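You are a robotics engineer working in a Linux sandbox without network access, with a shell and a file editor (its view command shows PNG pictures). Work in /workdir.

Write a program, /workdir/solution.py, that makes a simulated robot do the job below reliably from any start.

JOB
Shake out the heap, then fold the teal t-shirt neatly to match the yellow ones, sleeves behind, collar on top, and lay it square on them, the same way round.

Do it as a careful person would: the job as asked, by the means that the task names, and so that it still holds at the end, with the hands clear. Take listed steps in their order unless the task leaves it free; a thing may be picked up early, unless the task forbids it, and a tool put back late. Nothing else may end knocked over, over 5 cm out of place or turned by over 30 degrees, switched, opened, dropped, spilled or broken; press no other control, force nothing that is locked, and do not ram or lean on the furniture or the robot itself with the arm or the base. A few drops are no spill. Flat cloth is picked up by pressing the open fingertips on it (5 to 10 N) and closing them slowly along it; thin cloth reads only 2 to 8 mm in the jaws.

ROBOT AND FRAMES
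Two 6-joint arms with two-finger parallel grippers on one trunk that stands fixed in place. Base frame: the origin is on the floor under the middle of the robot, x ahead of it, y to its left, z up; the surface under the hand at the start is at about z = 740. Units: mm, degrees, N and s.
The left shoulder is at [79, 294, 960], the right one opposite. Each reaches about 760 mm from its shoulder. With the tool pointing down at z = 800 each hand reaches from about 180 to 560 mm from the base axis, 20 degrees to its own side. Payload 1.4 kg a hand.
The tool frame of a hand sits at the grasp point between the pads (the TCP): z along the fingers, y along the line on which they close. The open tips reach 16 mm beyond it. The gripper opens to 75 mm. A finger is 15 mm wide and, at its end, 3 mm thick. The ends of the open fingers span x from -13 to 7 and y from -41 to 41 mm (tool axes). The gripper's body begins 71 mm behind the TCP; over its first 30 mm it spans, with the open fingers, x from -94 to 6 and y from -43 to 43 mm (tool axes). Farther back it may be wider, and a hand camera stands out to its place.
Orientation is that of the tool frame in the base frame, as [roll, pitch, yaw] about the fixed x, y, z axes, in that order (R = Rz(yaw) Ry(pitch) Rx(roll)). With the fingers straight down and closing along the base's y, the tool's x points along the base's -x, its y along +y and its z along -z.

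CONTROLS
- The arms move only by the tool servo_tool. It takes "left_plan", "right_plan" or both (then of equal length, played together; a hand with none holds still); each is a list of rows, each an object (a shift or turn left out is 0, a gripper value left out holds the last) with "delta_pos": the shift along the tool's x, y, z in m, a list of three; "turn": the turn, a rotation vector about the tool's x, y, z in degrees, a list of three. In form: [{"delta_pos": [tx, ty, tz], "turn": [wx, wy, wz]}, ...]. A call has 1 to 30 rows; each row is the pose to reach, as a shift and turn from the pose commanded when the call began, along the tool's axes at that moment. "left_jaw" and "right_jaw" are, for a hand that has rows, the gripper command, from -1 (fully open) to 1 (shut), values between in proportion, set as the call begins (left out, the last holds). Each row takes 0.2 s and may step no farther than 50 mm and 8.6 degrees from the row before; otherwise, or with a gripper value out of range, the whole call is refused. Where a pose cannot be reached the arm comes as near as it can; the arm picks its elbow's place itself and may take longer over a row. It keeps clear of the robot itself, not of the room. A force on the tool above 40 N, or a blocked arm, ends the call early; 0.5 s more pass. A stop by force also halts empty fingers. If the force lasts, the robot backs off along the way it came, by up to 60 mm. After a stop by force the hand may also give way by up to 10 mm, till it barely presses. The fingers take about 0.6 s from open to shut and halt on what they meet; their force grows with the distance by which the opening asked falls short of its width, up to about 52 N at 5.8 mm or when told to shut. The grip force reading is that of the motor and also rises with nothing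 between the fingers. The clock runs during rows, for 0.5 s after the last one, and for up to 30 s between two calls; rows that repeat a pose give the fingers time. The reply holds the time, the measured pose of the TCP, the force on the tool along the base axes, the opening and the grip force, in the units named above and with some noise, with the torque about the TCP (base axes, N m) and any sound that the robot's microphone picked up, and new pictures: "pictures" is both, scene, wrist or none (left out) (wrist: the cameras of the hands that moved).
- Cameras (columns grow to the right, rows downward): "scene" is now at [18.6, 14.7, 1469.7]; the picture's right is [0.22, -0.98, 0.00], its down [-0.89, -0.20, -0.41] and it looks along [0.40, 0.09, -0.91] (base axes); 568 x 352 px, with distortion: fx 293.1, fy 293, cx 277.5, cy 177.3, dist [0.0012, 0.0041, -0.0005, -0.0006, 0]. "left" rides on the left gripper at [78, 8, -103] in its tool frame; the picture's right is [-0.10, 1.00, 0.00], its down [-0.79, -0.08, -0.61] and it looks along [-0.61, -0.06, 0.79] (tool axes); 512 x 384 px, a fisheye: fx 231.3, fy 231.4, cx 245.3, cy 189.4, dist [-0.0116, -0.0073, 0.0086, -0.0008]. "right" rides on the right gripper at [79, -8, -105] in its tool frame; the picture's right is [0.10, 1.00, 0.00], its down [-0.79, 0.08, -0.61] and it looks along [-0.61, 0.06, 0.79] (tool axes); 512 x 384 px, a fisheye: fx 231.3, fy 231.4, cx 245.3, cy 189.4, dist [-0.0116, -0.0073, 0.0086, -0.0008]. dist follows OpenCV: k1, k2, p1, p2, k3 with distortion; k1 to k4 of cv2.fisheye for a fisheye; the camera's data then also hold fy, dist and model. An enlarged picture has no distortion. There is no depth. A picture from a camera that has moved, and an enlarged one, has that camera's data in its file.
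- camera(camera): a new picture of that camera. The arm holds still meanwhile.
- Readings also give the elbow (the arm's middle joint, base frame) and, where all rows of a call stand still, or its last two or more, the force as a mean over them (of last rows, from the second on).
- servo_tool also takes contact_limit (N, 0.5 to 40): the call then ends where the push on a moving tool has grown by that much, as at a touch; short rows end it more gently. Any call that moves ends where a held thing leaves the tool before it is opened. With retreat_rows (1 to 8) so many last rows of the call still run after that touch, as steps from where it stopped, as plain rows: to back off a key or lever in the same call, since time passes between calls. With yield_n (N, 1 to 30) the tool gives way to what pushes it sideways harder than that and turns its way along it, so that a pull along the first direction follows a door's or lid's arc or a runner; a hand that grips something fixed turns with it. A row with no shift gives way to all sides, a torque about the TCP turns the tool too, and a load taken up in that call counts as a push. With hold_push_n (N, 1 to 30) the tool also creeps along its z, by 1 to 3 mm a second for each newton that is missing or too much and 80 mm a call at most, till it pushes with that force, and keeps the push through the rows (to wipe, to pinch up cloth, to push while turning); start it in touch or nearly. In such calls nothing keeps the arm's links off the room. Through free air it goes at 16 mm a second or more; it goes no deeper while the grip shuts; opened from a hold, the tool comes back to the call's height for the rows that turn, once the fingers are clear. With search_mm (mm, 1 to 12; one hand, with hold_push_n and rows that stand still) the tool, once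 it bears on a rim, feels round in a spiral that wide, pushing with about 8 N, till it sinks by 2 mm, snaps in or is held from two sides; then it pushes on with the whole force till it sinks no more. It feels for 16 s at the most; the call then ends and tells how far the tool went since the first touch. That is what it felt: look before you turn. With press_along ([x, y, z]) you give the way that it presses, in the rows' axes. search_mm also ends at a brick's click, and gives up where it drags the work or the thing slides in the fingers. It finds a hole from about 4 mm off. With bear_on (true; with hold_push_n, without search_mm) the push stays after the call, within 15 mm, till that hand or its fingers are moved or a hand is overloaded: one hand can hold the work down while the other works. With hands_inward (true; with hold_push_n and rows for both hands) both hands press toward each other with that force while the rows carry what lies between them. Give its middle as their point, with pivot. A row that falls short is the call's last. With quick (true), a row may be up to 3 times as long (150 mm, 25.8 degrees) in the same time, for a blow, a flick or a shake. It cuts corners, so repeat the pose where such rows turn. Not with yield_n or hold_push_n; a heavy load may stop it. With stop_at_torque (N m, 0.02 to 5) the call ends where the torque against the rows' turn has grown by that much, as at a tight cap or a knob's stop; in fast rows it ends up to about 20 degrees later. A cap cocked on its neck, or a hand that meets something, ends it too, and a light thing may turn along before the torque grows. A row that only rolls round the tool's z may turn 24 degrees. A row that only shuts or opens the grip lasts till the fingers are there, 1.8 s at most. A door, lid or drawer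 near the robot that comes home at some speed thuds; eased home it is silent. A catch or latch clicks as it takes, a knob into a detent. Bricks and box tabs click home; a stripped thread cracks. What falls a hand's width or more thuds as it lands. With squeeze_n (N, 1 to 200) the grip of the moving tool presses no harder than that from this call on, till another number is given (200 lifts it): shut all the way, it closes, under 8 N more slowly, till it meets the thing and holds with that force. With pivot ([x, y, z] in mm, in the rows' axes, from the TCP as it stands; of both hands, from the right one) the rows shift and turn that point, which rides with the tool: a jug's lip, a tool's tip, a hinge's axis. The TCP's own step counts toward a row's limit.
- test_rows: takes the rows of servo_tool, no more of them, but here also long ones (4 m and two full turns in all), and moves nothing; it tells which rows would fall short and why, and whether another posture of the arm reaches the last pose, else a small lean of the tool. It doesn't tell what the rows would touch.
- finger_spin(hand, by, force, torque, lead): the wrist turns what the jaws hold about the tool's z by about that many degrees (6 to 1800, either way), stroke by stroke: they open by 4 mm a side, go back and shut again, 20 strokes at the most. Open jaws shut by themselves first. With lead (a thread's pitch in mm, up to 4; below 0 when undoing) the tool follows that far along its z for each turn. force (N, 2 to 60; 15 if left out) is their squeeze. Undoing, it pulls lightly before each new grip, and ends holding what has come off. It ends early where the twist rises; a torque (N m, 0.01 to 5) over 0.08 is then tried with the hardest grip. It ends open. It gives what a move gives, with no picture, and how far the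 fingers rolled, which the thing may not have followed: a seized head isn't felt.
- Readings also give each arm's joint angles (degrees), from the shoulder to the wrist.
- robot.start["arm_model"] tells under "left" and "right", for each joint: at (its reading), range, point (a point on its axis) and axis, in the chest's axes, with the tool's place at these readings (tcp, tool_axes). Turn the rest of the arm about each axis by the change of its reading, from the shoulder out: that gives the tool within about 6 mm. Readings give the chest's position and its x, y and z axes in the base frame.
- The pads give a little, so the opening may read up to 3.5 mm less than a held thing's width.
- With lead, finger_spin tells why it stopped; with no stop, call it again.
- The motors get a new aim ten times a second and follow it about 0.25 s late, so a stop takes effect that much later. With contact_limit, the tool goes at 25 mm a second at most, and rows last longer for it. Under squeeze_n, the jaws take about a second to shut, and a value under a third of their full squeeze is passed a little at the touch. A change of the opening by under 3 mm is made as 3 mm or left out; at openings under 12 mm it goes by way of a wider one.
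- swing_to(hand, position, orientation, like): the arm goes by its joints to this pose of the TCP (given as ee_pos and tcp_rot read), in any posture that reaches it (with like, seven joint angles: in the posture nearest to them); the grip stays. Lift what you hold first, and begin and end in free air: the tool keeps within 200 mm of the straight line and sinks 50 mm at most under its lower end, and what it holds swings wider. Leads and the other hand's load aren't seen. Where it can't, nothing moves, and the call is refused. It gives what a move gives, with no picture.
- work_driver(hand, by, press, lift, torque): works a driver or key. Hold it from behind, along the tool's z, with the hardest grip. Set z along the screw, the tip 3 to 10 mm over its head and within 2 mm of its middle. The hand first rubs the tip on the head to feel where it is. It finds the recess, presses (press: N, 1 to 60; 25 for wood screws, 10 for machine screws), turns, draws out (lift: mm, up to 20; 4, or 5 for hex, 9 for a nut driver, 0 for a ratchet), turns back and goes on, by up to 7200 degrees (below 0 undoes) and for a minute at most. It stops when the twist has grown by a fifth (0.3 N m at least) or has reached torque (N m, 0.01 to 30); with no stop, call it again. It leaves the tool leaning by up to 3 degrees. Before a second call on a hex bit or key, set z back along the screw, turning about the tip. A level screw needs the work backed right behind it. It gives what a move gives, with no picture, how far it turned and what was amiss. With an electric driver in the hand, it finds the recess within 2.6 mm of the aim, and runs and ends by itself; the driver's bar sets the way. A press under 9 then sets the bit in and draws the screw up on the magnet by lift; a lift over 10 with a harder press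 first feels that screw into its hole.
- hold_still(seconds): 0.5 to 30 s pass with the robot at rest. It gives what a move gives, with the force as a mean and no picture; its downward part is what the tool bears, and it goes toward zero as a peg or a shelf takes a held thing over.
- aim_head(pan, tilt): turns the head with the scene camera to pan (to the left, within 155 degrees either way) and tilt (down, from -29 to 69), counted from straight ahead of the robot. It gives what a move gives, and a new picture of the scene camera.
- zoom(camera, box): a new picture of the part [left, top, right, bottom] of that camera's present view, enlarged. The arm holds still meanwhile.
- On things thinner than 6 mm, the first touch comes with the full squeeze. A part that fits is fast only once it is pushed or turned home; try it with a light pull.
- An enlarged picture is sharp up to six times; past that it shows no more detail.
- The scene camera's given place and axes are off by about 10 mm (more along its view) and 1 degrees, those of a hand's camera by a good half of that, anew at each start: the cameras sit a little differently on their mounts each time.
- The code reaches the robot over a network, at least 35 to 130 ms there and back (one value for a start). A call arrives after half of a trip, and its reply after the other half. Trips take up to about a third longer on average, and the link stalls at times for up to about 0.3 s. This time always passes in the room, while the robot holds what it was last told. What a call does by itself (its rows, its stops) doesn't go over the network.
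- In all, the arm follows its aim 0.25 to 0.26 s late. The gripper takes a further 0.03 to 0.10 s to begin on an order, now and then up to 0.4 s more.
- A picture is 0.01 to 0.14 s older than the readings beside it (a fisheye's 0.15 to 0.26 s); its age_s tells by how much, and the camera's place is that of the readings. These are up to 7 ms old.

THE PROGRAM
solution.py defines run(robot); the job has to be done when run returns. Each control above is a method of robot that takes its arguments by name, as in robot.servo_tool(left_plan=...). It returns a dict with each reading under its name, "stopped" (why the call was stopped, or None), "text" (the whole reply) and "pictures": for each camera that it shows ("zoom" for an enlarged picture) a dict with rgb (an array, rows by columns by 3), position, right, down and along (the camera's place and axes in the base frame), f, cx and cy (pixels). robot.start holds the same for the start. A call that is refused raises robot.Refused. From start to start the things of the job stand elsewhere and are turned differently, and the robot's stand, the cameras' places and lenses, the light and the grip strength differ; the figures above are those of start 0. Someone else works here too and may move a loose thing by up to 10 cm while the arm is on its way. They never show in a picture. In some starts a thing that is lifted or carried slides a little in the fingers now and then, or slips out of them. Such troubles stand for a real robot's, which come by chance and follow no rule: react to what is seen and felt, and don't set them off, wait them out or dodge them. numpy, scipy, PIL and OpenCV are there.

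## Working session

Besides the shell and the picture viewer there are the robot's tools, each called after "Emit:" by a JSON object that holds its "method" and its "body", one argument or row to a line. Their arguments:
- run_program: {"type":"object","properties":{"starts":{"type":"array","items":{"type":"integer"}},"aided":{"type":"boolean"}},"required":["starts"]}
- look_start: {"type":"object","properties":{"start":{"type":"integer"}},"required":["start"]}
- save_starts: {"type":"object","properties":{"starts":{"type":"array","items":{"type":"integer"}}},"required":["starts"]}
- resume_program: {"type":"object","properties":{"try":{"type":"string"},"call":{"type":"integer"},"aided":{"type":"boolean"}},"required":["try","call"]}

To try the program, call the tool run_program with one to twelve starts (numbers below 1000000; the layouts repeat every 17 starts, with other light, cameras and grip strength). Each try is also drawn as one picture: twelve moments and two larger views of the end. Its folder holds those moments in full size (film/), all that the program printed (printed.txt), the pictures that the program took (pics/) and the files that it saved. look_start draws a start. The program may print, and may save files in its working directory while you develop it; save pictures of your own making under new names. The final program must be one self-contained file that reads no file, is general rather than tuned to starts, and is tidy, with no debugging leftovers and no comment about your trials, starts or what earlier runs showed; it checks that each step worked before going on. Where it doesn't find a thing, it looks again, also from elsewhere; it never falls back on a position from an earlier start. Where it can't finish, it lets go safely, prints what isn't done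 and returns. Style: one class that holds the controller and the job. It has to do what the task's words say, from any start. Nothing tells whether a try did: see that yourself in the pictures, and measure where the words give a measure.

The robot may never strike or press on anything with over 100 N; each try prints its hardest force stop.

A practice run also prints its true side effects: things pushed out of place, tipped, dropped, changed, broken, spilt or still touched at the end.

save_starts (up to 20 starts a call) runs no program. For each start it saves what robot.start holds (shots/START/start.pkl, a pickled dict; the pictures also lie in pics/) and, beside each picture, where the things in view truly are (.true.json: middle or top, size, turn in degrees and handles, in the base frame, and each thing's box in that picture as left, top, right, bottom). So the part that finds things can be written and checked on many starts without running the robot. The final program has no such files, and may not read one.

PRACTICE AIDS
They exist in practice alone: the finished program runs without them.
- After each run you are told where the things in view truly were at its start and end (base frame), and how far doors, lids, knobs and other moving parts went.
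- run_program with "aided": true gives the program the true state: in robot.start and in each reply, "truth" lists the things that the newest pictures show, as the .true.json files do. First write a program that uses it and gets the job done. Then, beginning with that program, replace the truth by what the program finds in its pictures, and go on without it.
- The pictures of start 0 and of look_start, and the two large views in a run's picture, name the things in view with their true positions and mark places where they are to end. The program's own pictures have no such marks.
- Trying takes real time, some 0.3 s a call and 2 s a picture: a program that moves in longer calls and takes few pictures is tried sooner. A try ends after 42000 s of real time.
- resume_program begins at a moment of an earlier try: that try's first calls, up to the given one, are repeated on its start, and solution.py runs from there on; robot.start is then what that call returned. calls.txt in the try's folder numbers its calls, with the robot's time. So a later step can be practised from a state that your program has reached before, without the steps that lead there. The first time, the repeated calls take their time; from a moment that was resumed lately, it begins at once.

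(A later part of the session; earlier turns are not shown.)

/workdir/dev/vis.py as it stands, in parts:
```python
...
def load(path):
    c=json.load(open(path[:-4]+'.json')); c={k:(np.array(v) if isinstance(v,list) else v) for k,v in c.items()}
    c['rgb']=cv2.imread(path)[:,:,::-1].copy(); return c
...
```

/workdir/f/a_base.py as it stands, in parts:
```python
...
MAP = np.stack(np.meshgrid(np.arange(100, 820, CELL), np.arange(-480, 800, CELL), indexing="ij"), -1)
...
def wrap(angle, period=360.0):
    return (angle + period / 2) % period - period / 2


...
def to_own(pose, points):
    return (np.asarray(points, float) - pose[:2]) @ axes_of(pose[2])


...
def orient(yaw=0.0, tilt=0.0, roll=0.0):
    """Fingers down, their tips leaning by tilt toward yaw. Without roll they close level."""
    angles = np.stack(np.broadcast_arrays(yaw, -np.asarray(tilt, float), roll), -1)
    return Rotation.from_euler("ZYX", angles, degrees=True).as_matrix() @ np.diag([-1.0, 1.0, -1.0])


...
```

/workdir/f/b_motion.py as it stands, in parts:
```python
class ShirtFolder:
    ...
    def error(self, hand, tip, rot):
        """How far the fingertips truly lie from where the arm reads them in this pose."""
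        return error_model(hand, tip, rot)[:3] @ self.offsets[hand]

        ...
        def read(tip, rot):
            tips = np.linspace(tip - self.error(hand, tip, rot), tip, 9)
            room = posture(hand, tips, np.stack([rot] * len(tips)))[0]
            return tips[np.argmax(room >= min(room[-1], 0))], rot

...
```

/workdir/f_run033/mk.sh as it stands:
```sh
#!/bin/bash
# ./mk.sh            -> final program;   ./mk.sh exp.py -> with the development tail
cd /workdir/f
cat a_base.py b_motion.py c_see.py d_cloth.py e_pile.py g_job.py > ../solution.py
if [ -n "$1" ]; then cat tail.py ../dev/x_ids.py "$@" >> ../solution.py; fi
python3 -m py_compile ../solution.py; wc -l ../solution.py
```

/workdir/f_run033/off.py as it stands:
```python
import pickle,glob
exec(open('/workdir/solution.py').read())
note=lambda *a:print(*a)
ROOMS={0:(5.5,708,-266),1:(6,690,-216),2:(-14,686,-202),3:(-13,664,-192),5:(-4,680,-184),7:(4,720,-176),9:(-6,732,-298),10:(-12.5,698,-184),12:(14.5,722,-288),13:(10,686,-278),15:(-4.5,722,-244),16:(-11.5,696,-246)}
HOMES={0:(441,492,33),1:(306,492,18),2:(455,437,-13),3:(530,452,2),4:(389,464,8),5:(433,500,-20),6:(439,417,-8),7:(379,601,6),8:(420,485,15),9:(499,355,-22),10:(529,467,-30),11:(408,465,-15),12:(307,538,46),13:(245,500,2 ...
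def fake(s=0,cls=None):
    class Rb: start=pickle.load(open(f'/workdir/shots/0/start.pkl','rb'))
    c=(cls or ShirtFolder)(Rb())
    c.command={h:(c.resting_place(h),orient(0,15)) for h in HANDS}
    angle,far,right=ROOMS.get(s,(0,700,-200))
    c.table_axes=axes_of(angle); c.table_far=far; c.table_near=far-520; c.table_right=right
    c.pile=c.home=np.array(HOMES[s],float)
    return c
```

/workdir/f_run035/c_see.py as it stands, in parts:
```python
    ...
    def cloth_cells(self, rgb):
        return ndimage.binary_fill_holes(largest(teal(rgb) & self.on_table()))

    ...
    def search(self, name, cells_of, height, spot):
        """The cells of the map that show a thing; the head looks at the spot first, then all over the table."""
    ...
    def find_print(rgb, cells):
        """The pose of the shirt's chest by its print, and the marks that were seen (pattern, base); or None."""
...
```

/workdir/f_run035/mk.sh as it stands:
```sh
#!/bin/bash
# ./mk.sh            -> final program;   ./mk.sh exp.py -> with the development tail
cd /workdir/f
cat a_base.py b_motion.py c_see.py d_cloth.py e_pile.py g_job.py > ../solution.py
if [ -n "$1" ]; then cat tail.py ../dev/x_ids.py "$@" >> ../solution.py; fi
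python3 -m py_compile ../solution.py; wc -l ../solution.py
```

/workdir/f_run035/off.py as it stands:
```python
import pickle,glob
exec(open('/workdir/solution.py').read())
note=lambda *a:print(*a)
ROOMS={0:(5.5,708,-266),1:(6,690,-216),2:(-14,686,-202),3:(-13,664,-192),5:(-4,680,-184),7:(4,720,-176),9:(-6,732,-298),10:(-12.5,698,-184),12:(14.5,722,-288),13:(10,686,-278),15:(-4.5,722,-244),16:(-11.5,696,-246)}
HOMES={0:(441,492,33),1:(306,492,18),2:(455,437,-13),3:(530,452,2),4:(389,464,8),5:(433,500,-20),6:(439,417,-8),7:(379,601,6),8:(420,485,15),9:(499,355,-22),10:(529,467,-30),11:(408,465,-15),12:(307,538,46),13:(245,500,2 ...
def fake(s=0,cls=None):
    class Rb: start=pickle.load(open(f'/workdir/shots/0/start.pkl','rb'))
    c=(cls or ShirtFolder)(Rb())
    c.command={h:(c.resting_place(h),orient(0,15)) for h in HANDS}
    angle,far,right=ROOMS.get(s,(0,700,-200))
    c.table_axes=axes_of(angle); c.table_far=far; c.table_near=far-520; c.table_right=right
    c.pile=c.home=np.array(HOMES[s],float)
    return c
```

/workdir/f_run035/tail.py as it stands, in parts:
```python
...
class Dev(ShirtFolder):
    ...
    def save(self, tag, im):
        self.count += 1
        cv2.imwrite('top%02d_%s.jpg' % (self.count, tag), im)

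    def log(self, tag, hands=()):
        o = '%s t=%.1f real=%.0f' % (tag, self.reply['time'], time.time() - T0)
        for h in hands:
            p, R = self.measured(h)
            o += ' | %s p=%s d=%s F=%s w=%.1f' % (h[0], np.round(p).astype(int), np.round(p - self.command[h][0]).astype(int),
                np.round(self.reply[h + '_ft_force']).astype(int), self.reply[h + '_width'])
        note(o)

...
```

View /workdir/m1.png

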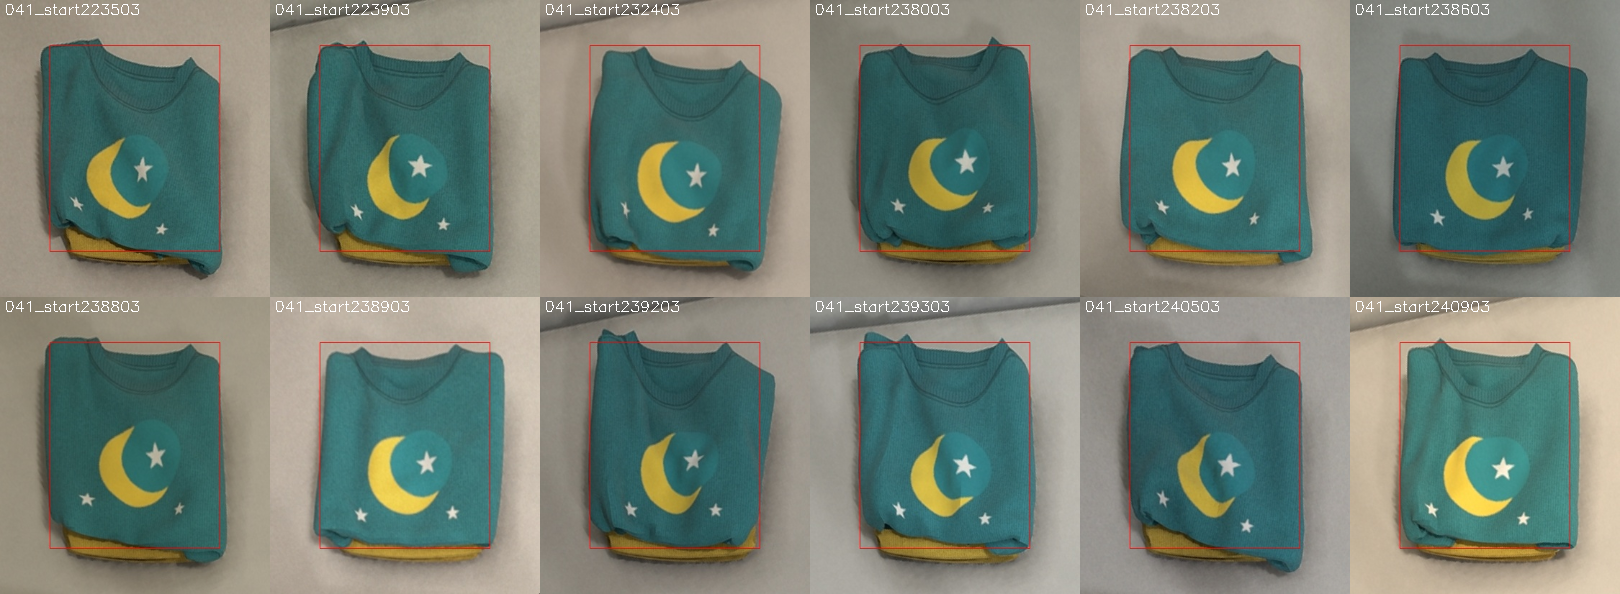

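```bash
cd /workdir/f; ./mk.sh none.py; cat > o33.py <<'EOF'
exec(open('off.py').read())
import sys
rows=[]
c=fake(0); c.table_far=900; c.table_near=100; c.table_right=-400
for fn in sorted(f for r in sys.argv[1:] for f in glob.glob(f'../runs/{r}_start*/log.txt')):
    L=open(fn).read().splitlines(); s=int(fn[17:-8])
    for i,l in enumerate(L):
        if not l.startswith('OP lay_on'): continue
        q={h:np.array(re.search(r'q \[(.*?)\]',m)[1].split(),float) for h,m in zip(('right','left'),L[i+1:i+3])}
        j=[k for k in range(i,len(L)) if L[k].startswith('SEE')][0]
        if not L[j+1].startswith('JUDGE') or 'edges' not in L[j+1]: continue
        pile=np.array(re.search(r'pile \[(.*?)\]$',L[j+1])[1].split(),float)
        rgb=cv2.imread(fn[:-7]+'raw%02d_52.png'%int(L[j].split()[1]))[...,::-1]
        cells=c.cloth_cells(rgb); f=c.find_print(rgb,cells)
        own=to_own(pile,MAP[cells])
        strip=lambda a,b:own[(own[:,1]>a)&(own[:,1]<b),0]
        l_,r_=strip(72,85),strip(-85,-72)
        if not len(l_) or not len(r_): continue
        e={'right':c.error.__func__(type('o',(),{'offsets':q})(),'right',np.array([350,140,975.]),orient(24,30,40)),'left':c.error.__func__(type('o',(),{'offsets':q})(),'left',np.array([530,210,975.]),orient(24,0,-35))}
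        cr=np.array(re.findall(r'\[([^\]]*)\]',[m for m in L[:i] if m.startswith('  FIT')][-1])[1].split(),float)
        st=[m for m in L[i:j] if m.startswith('    stage')]
        zs=[float(x.split()[2])-740 for x in re.findall(r'p=\[(.*?)\]',st[1])] if len(st)>1 else [np.nan]*2
        held=[float(x) for x in re.findall(r'w=([\d.]+)',[m for m in L[i:j] if m.startswith('  held')][0])]
        sh=[float(re.search(r'shift \[(.*?)\]',m)[1].split()[2]) for m in L[i+1:i+3]]
        band=lambda a,b:own[(own[:,0]>a)&(own[:,0]<b),1]
        n_,f_=band(-90,-60),band(50,80)
        rows.append([s%17,s,wrap(f[0][2]-pile[2]) if f else np.nan,l_.min(),r_.min(),l_.max(),r_.max(),*e['right'],*e['left'],*cr,*(np.array(zs)+sh),*held,pile[0],pile[2],any('SHORT' in m for m in L[i:j]),n_.max(),f_.max(),n_.min(),f_.min()])
a=np.array(sorted(rows)); np.save('skew.npy',a)
print('lay start skew nearL nearR farL farR | eR xyz | eL xyz | crR crL | zR zL | wR wL | px yaw short | Ln Lf Rn Rf')
for r in a: print(' '.join('%5.0f'%v for v in r[:17]),' '.join('%4.1f'%v for v in r[17:19]),' '.join('%4.0f'%v for v in r[19:]))
EOF
python3 o33.py 031 032 035 041
```

```text
1702 ../solution.py
lay start skew nearL nearR farL farR | eR xyz | eL xyz | crR crL | zR zL | wR wL | px yaw short | Ln Lf Rn Rf
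    0  2210     4  -100  -104   104   105     2    -8   -13    -1    -1    -2   214   214   nan   nan  4.3  6.1  451    5    0   88   98  -98  -96
    0  2227    -4  -105  -107   110   103     3    -9   -13    -1    -0    -1   213   216     8     4  6.3  5.9  450    5    0  100   94  -94  -89
    0  2380    -1  -102  -107   109   112     2    -9   -14    -2    -0    -0   220   219     7     4  3.7  6.0  452    4    0   96   95 -100  -94
    1  2211     4  -119  -109   113   108     1     4     5    -3    -1     1   211   214   nan   nan  6.5  5.3  457    5    0  101   96  -92  -93
    1  2313    -2  -114  -123   102    97     3     4     6    -2    -0     3   218   216     6     5  4.8  6.7  455    4    0  100   97 -101  -91
    2  2229    -2   -95  -116   114   106    -3    -2    -7     0     1    -4   224   220     8     2  4.3  5.9  437    8    0   97   92 -101  -92
    2  2382    -6  -103  -125   110    96    -0    -4    -8    -0    -0    -3   218   219     8     3  7.8  5.5  435    8    0  103   98 -104  -96
    3  2213     0   -98  -107   112   105     1    -4    -7    -1    -0    -4   224   217   nan   nan  4.9  6.3  442    6    0   89   91 -105 -104
    3  2230    -7  -116  -123    95    90     2    -5    -8    -1     3    -3   223   216     8     3  6.5  6.0  445    7    0   94   87  -97 -110
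    4  2231     3  -110  -105   110   113     3     5     6     3    -1     4   219   208     4     4  3.4  6.0  445   10    0   99  100  -94  -91
    4  2316     0  -118  -118   103    90     2     6     8     2    -1     4   223   216     5     4  5.2  5.5  446   10    0  105   92  -89 -105
    5  2215    -1   -99  -122   120   102     3    -5    -5    -1    -1    -1   220   217   nan   nan  4.5  5.3  432    8    0   98   95  -94  -89
    5  2317    -1  -101  -114   118   105     2    -4    -3    -1    -1    -3   222   217    10     3  4.5  6.6  433    8    0  101   96  -98  -92
    6  2233    -4  -104  -127   113   107     4    -1    -5    -3     5    -4   213   209    10     4  4.8  6.1  435    7    0   90   88 -104 -100
    6  2386     3  -105  -108   102    97     4    -2    -9    -6     4    -6   215   219     7     2  6.1  6.5  436    6    0  102   97 -103 -112
    7  2217     7   -97  -104   112   101     2     4     7     5    -3     1   199   213   nan   nan  4.6  5.9  452    7    0  101  100  -89  -90
    7  2319     2  -107  -111   105   104     2     5     9     5    -2     2   212   222     6     4  4.8  6.7  453    8    0  100   93  -95  -87
    8  2235   nan   -82   -92   108    91    -2   -11   -22     5    -4     6   217   212     3     4  4.5  6.3  447    8    1   79   97 -102  -85
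    8  2235    -8   -85  -137   118    88    -1   -11   -21     6    -3     5   223   218     3     5  4.5  6.9  446    8    0   96  102  -93  -91
    8  2320    -3   -96  -117   114   101     0   -10   -20     5    -3     4   219   215     6     4  3.8  6.7  445    7    0   92   98  -99  -93
    8  2388    -4   -90  -127   120   100     1    -9   -19     6    -2     4   216   214     6     2  4.3  6.1  446    8    0   94  100 -100  -92
    8  2405   171   -86  -138   111    90     1   -10   -18     5    -3     3   218   224     3     2  4.7  6.2  445    8    0   93   95  -97  -95
    9  2219     1  -101  -110   111   107     3    -1    -2    -3     7   -11   207   210   nan   nan  4.3  6.2  435    3    0   95   88 -107 -109
    9  2236    -3  -104  -120    99   101     3    -0    -0    -3     7   -11   214   220     7     4  4.9  5.2  436    3    0   93   85 -101 -106
    9  2389     2  -110  -109   104   104     3     0     1    -3     7   -10   218   220     7     3  6.1  6.1  438    3    0  101   88 -102 -108
   10  2220     6  -109  -114   112   101    -0     3     6     2    -1    -3   217   217   nan   nan  6.3  6.0  438    9    0  101   92  -98  -93
   10  2322     0   -95  -127   118   101     3    -1     1     3    -2    -2   219   231     7     2  4.1  6.2  441    9    0   99  100  -94  -85
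   11  2221    -2  -102  -108   112   106     2    -5    -4    -4     5    -5   219   212   nan   nan  5.2  6.3  451    3    0  103   97  -99  -98
   11  2221     3  -100   -98   107   117     2    -4    -4    -3     4    -6   227   224     8     0  4.0  5.0  451    3    0   88   90  -99  -96
   11  2323    -2  -100  -107   111   112     2    -4    -5    -2     4    -5   220   219     8     1  4.5  6.0  449    3    0  100   89 -105  -98
   12  2222    -3   -94  -117   109   105     4    -9   -18    -1     1     1   208   210   nan   nan  4.1  5.2  462    4    1   80   89 -104  -99
   12  2239    -2  -109  -146   104   105     2    -9   -18    -1     2     1   217   215     7     4  5.3  3.7  462    3    1   79   78 -112  -93
   12  2239   nan   -91  -133   118    94     3    -9   -16    -2     2     1   213   229     8     5  4.6  6.2  463    3    0   98  108  -96  -93
   12  2324  -177  -104  -111    95   104     2    -9   -20    -2     0    -2   212   215     5     3  6.4  6.1  463    4    1   76   81 -123 -111
   12  2324   -11  -106  -134   108    92     2    -8   -19    -2     2    -2   214   219     6     4  5.8  6.1  464    4    0   95   89 -101 -114
   12  2341    -5  -108  -125   100    93     2    -7   -18    -2     1    -2   220   217     7     3  6.8  6.1  462    3    0   97   94  -96  -99
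   12  2358    -8   -92  -135   112    89     2    -8   -18    -1    -1    -1   210   218     8     3  6.9  5.0  462    4    1   85   90 -103 -114
   12  2392     3   -93  -107   130    99     2    -7   -17    -2     1    -1   212   221     7     4  5.0  6.3  464    3    0   95   90  -93 -108
   12  2409    -5  -106  -112   109   103     2    -7   -19    -1     0    -2   224   218     7     3  5.0  5.3  464    3    0   92   85 -100 -101
   13  2223    -8  -107  -135    99    83     4    -9   -13     0    -1     1   207   212     7     5  5.0  5.0  461    5    0  101   91  -96 -104
   13  2240    -2   -97  -106   111   111     3    -9   -11     1    -0    -0   220   216     8     3  6.8  7.0  459    5    0   99   98 -102  -94
   13  2393    -1   -91  -118   127   107     5    -9   -11    -1    -0     3   219   228     8     6  6.4  6.4  464    3    0   91   97  -97  -94
   14  2224     5  -110  -114   112   100     1    -1    -6     0     1    -5   214   213   nan   nan  6.2  6.0  453    5    0   97   95  -98  -92
   14  2326    -1  -105  -134   104    95     2    -2    -5    -1     1    -2   216   219     7     4  6.1  6.5  453    6    0  102  100  -99  -88
   15  2225     3  -111   -99   116   108     4     2     4    -2     2    -3   234   224   nan   nan  5.0  5.6  443    7    0  104  103  -96  -93
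   15  2242     2  -113  -105   106    99     4     2     4    -1     2    -3   220   206     8     4  5.3  6.2  445    6    0  103   94  -98  -97
```

```bash
cd /workdir/f; cat > o34.py <<'EOF'
import numpy as np
np.set_printoptions(suppress=True,precision=2,linewidth=200)
a=np.load('skew.npy')
a=a[a[:,21]==0]
old=np.isnan(a[:,15])*1.
X={'1':np.ones(len(a)),'dz':a[:,9]-a[:,12],'crR':a[:,13]-218,'crL':a[:,14]-218,'wR':a[:,17]-5.2,'px':a[:,19]-448,'old':old}
Y={'skew':np.where(np.abs(a[:,2])<30,a[:,2],np.nan),'nearL':a[:,3],'nearR':a[:,4],'farL':a[:,5],'farR':a[:,6],'Ln':a[:,22],'Lf':a[:,23],'Rn':a[:,24],'Rf':a[:,25]}
A=np.stack(list(X.values()),1); print(list(X),A.std(0),len(a))
for n,y in Y.items():
    ok=~np.isnan(y); b=np.linalg.lstsq(A[ok],y[ok],rcond=None)[0]; r=(y[ok]-A[ok]@b).std(ddof=len(b))
    print('%6s'%n,b,'t',(b/(r*np.sqrt(np.diag(np.linalg.inv(A[ok].T@A[ok]))))).round(1),'res %.1f'%r)
EOF
python3 o34.py
```

```text
['1', 'dz', 'crR', 'crL', 'wR', 'px', 'old'] [ 0.   10.33  5.87  5.28  0.99  9.54  0.43] 41
  skew [-0.92  0.22 -0.05  0.1  -0.76  0.07  3.66] t [-1.4  3.6 -0.5  0.9 -1.5  1.1  2.9] res 3.1
 nearL [-105.85   -0.55   -0.34    0.7    -2.4    -0.29    2.9 ] t [-98.2  -6.1  -2.4   4.3  -3.   -3.    1.4] res 5.0
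 nearR [-115.      0.56    0.54   -0.4    -1.6     0.36    5.84] t [-58.4   3.3   2.1  -1.4  -1.1   2.    1.6] res 9.1
  farL [107.76  -0.28  -0.06   0.46  -1.47  -0.08   6.07] t [73.7 -2.2 -0.3  2.1 -1.3 -0.6  2.2] res 6.8
  farR [102.14   0.3    0.34  -0.04  -2.35   0.13   2.47] t [69.7  2.4  1.7 -0.2 -2.1  1.   0.9] res 6.8
    Ln [98.7   0.19 -0.03 -0.06  1.31  0.01 -1.53] t [108.5   2.5  -0.2  -0.4   1.9   0.2  -0.9] res 4.2
    Lf [93.26 -0.14 -0.03  0.22 -0.44 -0.01  3.03] t [83.9 -1.5 -0.2  1.3 -0.5 -0.1  1.5] res 5.2
    Rn [-98.4    0.02  -0.06   0.08  -0.62   0.15   1.3 ] t [-110.1    0.2   -0.5    0.6   -0.9    1.8    0.8] res 4.2
    Rf [-97.48  -0.01   0.06   0.24  -1.65   0.03   2.53] t [-59.   -0.1   0.3   1.   -1.3   0.2   0.8] res 7.7
```

```bash
cd /workdir/f; ls -la | head -80; wc -l a_base.py b_motion.py c_see.py d_cloth.py e_pile.py g_job.py; cat mk.sh
```

```text
total 468
drwxr-xr-x  2 agent agent  4096 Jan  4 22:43 .
drwxr-xr-x 19 agent agent  4096 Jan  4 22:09 ..
-rw-r--r--  1 agent agent 14832 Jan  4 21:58 a_base.py
-rw-r--r--  1 agent agent 14693 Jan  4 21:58 b_motion.py
-rw-r--r--  1 agent agent 15589 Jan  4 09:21 c_see.py
-rw-r--r--  1 agent agent 18980 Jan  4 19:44 d_cloth.py
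-rw-r--r--  1 agent agent  9446 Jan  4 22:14 e_pile.py
-rw-r--r--  1 agent agent   117 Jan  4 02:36 ed.py
-rw-r--r--  1 agent agent  1758 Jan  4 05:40 edges.py
-rw-r--r--  1 agent agent  8722 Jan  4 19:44 g_job.py
-rw-r--r--  1 agent agent  1978 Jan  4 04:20 jo.py
-rw-r--r--  1 agent agent  1767 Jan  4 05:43 judge.py
-rwxr-xr-x  1 agent agent   328 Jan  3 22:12 mk.sh
-rw-r--r--  1 agent agent   582 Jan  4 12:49 mkids.py
-rw-r--r--  1 agent agent     1 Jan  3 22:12 none.py
-rw-r--r--  1 agent agent   279 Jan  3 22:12 o1.py
-rw-r--r--  1 agent agent   948 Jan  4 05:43 o10.py
-rw-r--r--  1 agent agent   294 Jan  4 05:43 o11.py
-rw-r--r--  1 agent agent   639 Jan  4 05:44 o12.py
-rw-r--r--  1 agent agent   794 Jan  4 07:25 o13.py
-rw-r--r--  1 agent agent   286 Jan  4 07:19 o14.py
-rw-r--r--  1 agent agent   838 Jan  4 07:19 o15.py
-rw-r--r--  1 agent agent   585 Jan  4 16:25 o16.py
-rw-r--r--  1 agent agent  1907 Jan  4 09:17 o17.py
-rw-r--r--  1 agent agent   974 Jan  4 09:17 o18.py
-rw-r--r--  1 agent agent  1329 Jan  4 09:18 o19.py
-rw-r--r--  1 agent agent   651 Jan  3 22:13 o2.py
-rw-r--r--  1 agent agent  1043 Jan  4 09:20 o20.py
-rw-r--r--  1 agent agent  1085 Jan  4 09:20 o21.py
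-rw-r--r--  1 agent agent   226 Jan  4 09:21 o22.py
-rw-r--r--  1 agent agent   619 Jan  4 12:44 o23.py
-rw-r--r--  1 agent agent   821 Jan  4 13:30 o24.py
-rw-r--r--  1 agent agent  1292 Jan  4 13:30 o25.py
-rw-r--r--  1 agent agent   923 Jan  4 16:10 o26.py
-rw-r--r--  1 agent agent   286 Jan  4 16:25 o27.py
-rw-r--r--  1 agent agent   922 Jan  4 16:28 o28.py
-rw-r--r--  1 agent agent   393 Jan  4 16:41 o29.py
-rw-r--r--  1 agent agent  1572 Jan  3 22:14 o3.py
-rw-r--r--  1 agent agent   396 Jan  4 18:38 o30.py
-rw-r--r--  1 agent agent   529 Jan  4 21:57 o31.py
-rw-r--r--  1 agent agent   583 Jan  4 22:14 o32.py
-rw-r--r--  1 agent agent  2329 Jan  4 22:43 o33.py
-rw-r--r--  1 agent agent   719 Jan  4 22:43 o34.py
-rw-r--r--  1 agent agent  1759 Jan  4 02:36 o4.py
-rw-r--r--  1 agent agent   496 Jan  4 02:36 o5.py
-rw-r--r--  1 agent agent   932 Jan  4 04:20 o6.py
-rw-r--r--  1 agent agent   963 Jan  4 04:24 o7.py
-rw-r--r--  1 agent agent  1310 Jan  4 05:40 o8.py
-rw-r--r--  1 agent agent   364 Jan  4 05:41 o9.py
-rw-r--r--  1 agent agent   964 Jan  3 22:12 off.py
-rw-r--r--  1 agent agent 14655 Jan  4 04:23 p1.py
-rw-r--r--  1 agent agent   233 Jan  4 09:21 p10.py
-rw-r--r--  1 agent agent  3024 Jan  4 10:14 p11.py
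-rw-r--r--  1 agent agent  6899 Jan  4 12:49 p12.py
-rw-r--r--  1 agent agent  1272 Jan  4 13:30 p13.py
-rw-r--r--  1 agent agent  1106 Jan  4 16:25 p14.py
-rw-r--r--  1 agent agent  1591 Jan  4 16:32 p15.py
-rw-r--r--  1 agent agent  3019 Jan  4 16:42 p16.py
-rw-r--r--  1 agent agent  1721 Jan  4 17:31 p17.py
-rw-r--r--  1 agent agent  1658 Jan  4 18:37 p18.py
-rw-r--r--  1 agent agent  1725 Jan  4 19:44 p19.py
-rw-r--r--  1 agent agent  3238 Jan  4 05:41 p2.py
-rw-r--r--  1 agent agent  2042 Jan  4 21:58 p20.py
-rw-r--r--  1 agent agent   254 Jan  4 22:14 p21.py
-rw-r--r--  1 agent agent  4789 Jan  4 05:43 p3.py
-rw-r--r--  1 agent agent  5456 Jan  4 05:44 p4.py
-rw-r--r--  1 agent agent  8191 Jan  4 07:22 p5.py
-rw-r--r--  1 agent agent  1177 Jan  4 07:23 p6.py
-rw-r--r--  1 agent agent  3021 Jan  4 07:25 p7.py
-rw-r--r--  1 agent agent   479 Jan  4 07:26 p8.py
-rw-r--r--  1 agent agent  4964 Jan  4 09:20 p9.py
-rw-r--r--  1 agent agent  9696 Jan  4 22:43 skew.npy
-rw-r--r--  1 agent agent  8593 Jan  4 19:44 tail.py
-rw-r--r--  1 agent agent   158 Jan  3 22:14 x19.py
-rw-r--r--  1 agent agent  3989 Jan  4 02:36 x20.py
-rw-r--r--  1 agent agent   105 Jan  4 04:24 x21.py
-rw-r--r--  1 agent agent   161 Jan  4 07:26 x22.py
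-rw-r--r--  1 agent agent  2365 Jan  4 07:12 x23.py
-rw-r--r--  1 agent agent  2821 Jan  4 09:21 x25.py
  312 a_base.py
  249 b_motion.py
  265 c_see.py
  331 d_cloth.py
  171 e_pile.py
  166 g_job.py
 1494 total
#!/bin/bash
# ./mk.sh            -> final program;   ./mk.sh exp.py -> with the development tail
cd /workdir/f
cat a_base.py b_motion.py c_see.py d_cloth.py e_pile.py g_job.py > ../solution.py
if [ -n "$1" ]; then cat tail.py ../dev/x_ids.py "$@" >> ../solution.py; fi
python3 -m py_compile ../solution.py; wc -l ../solution.py
```

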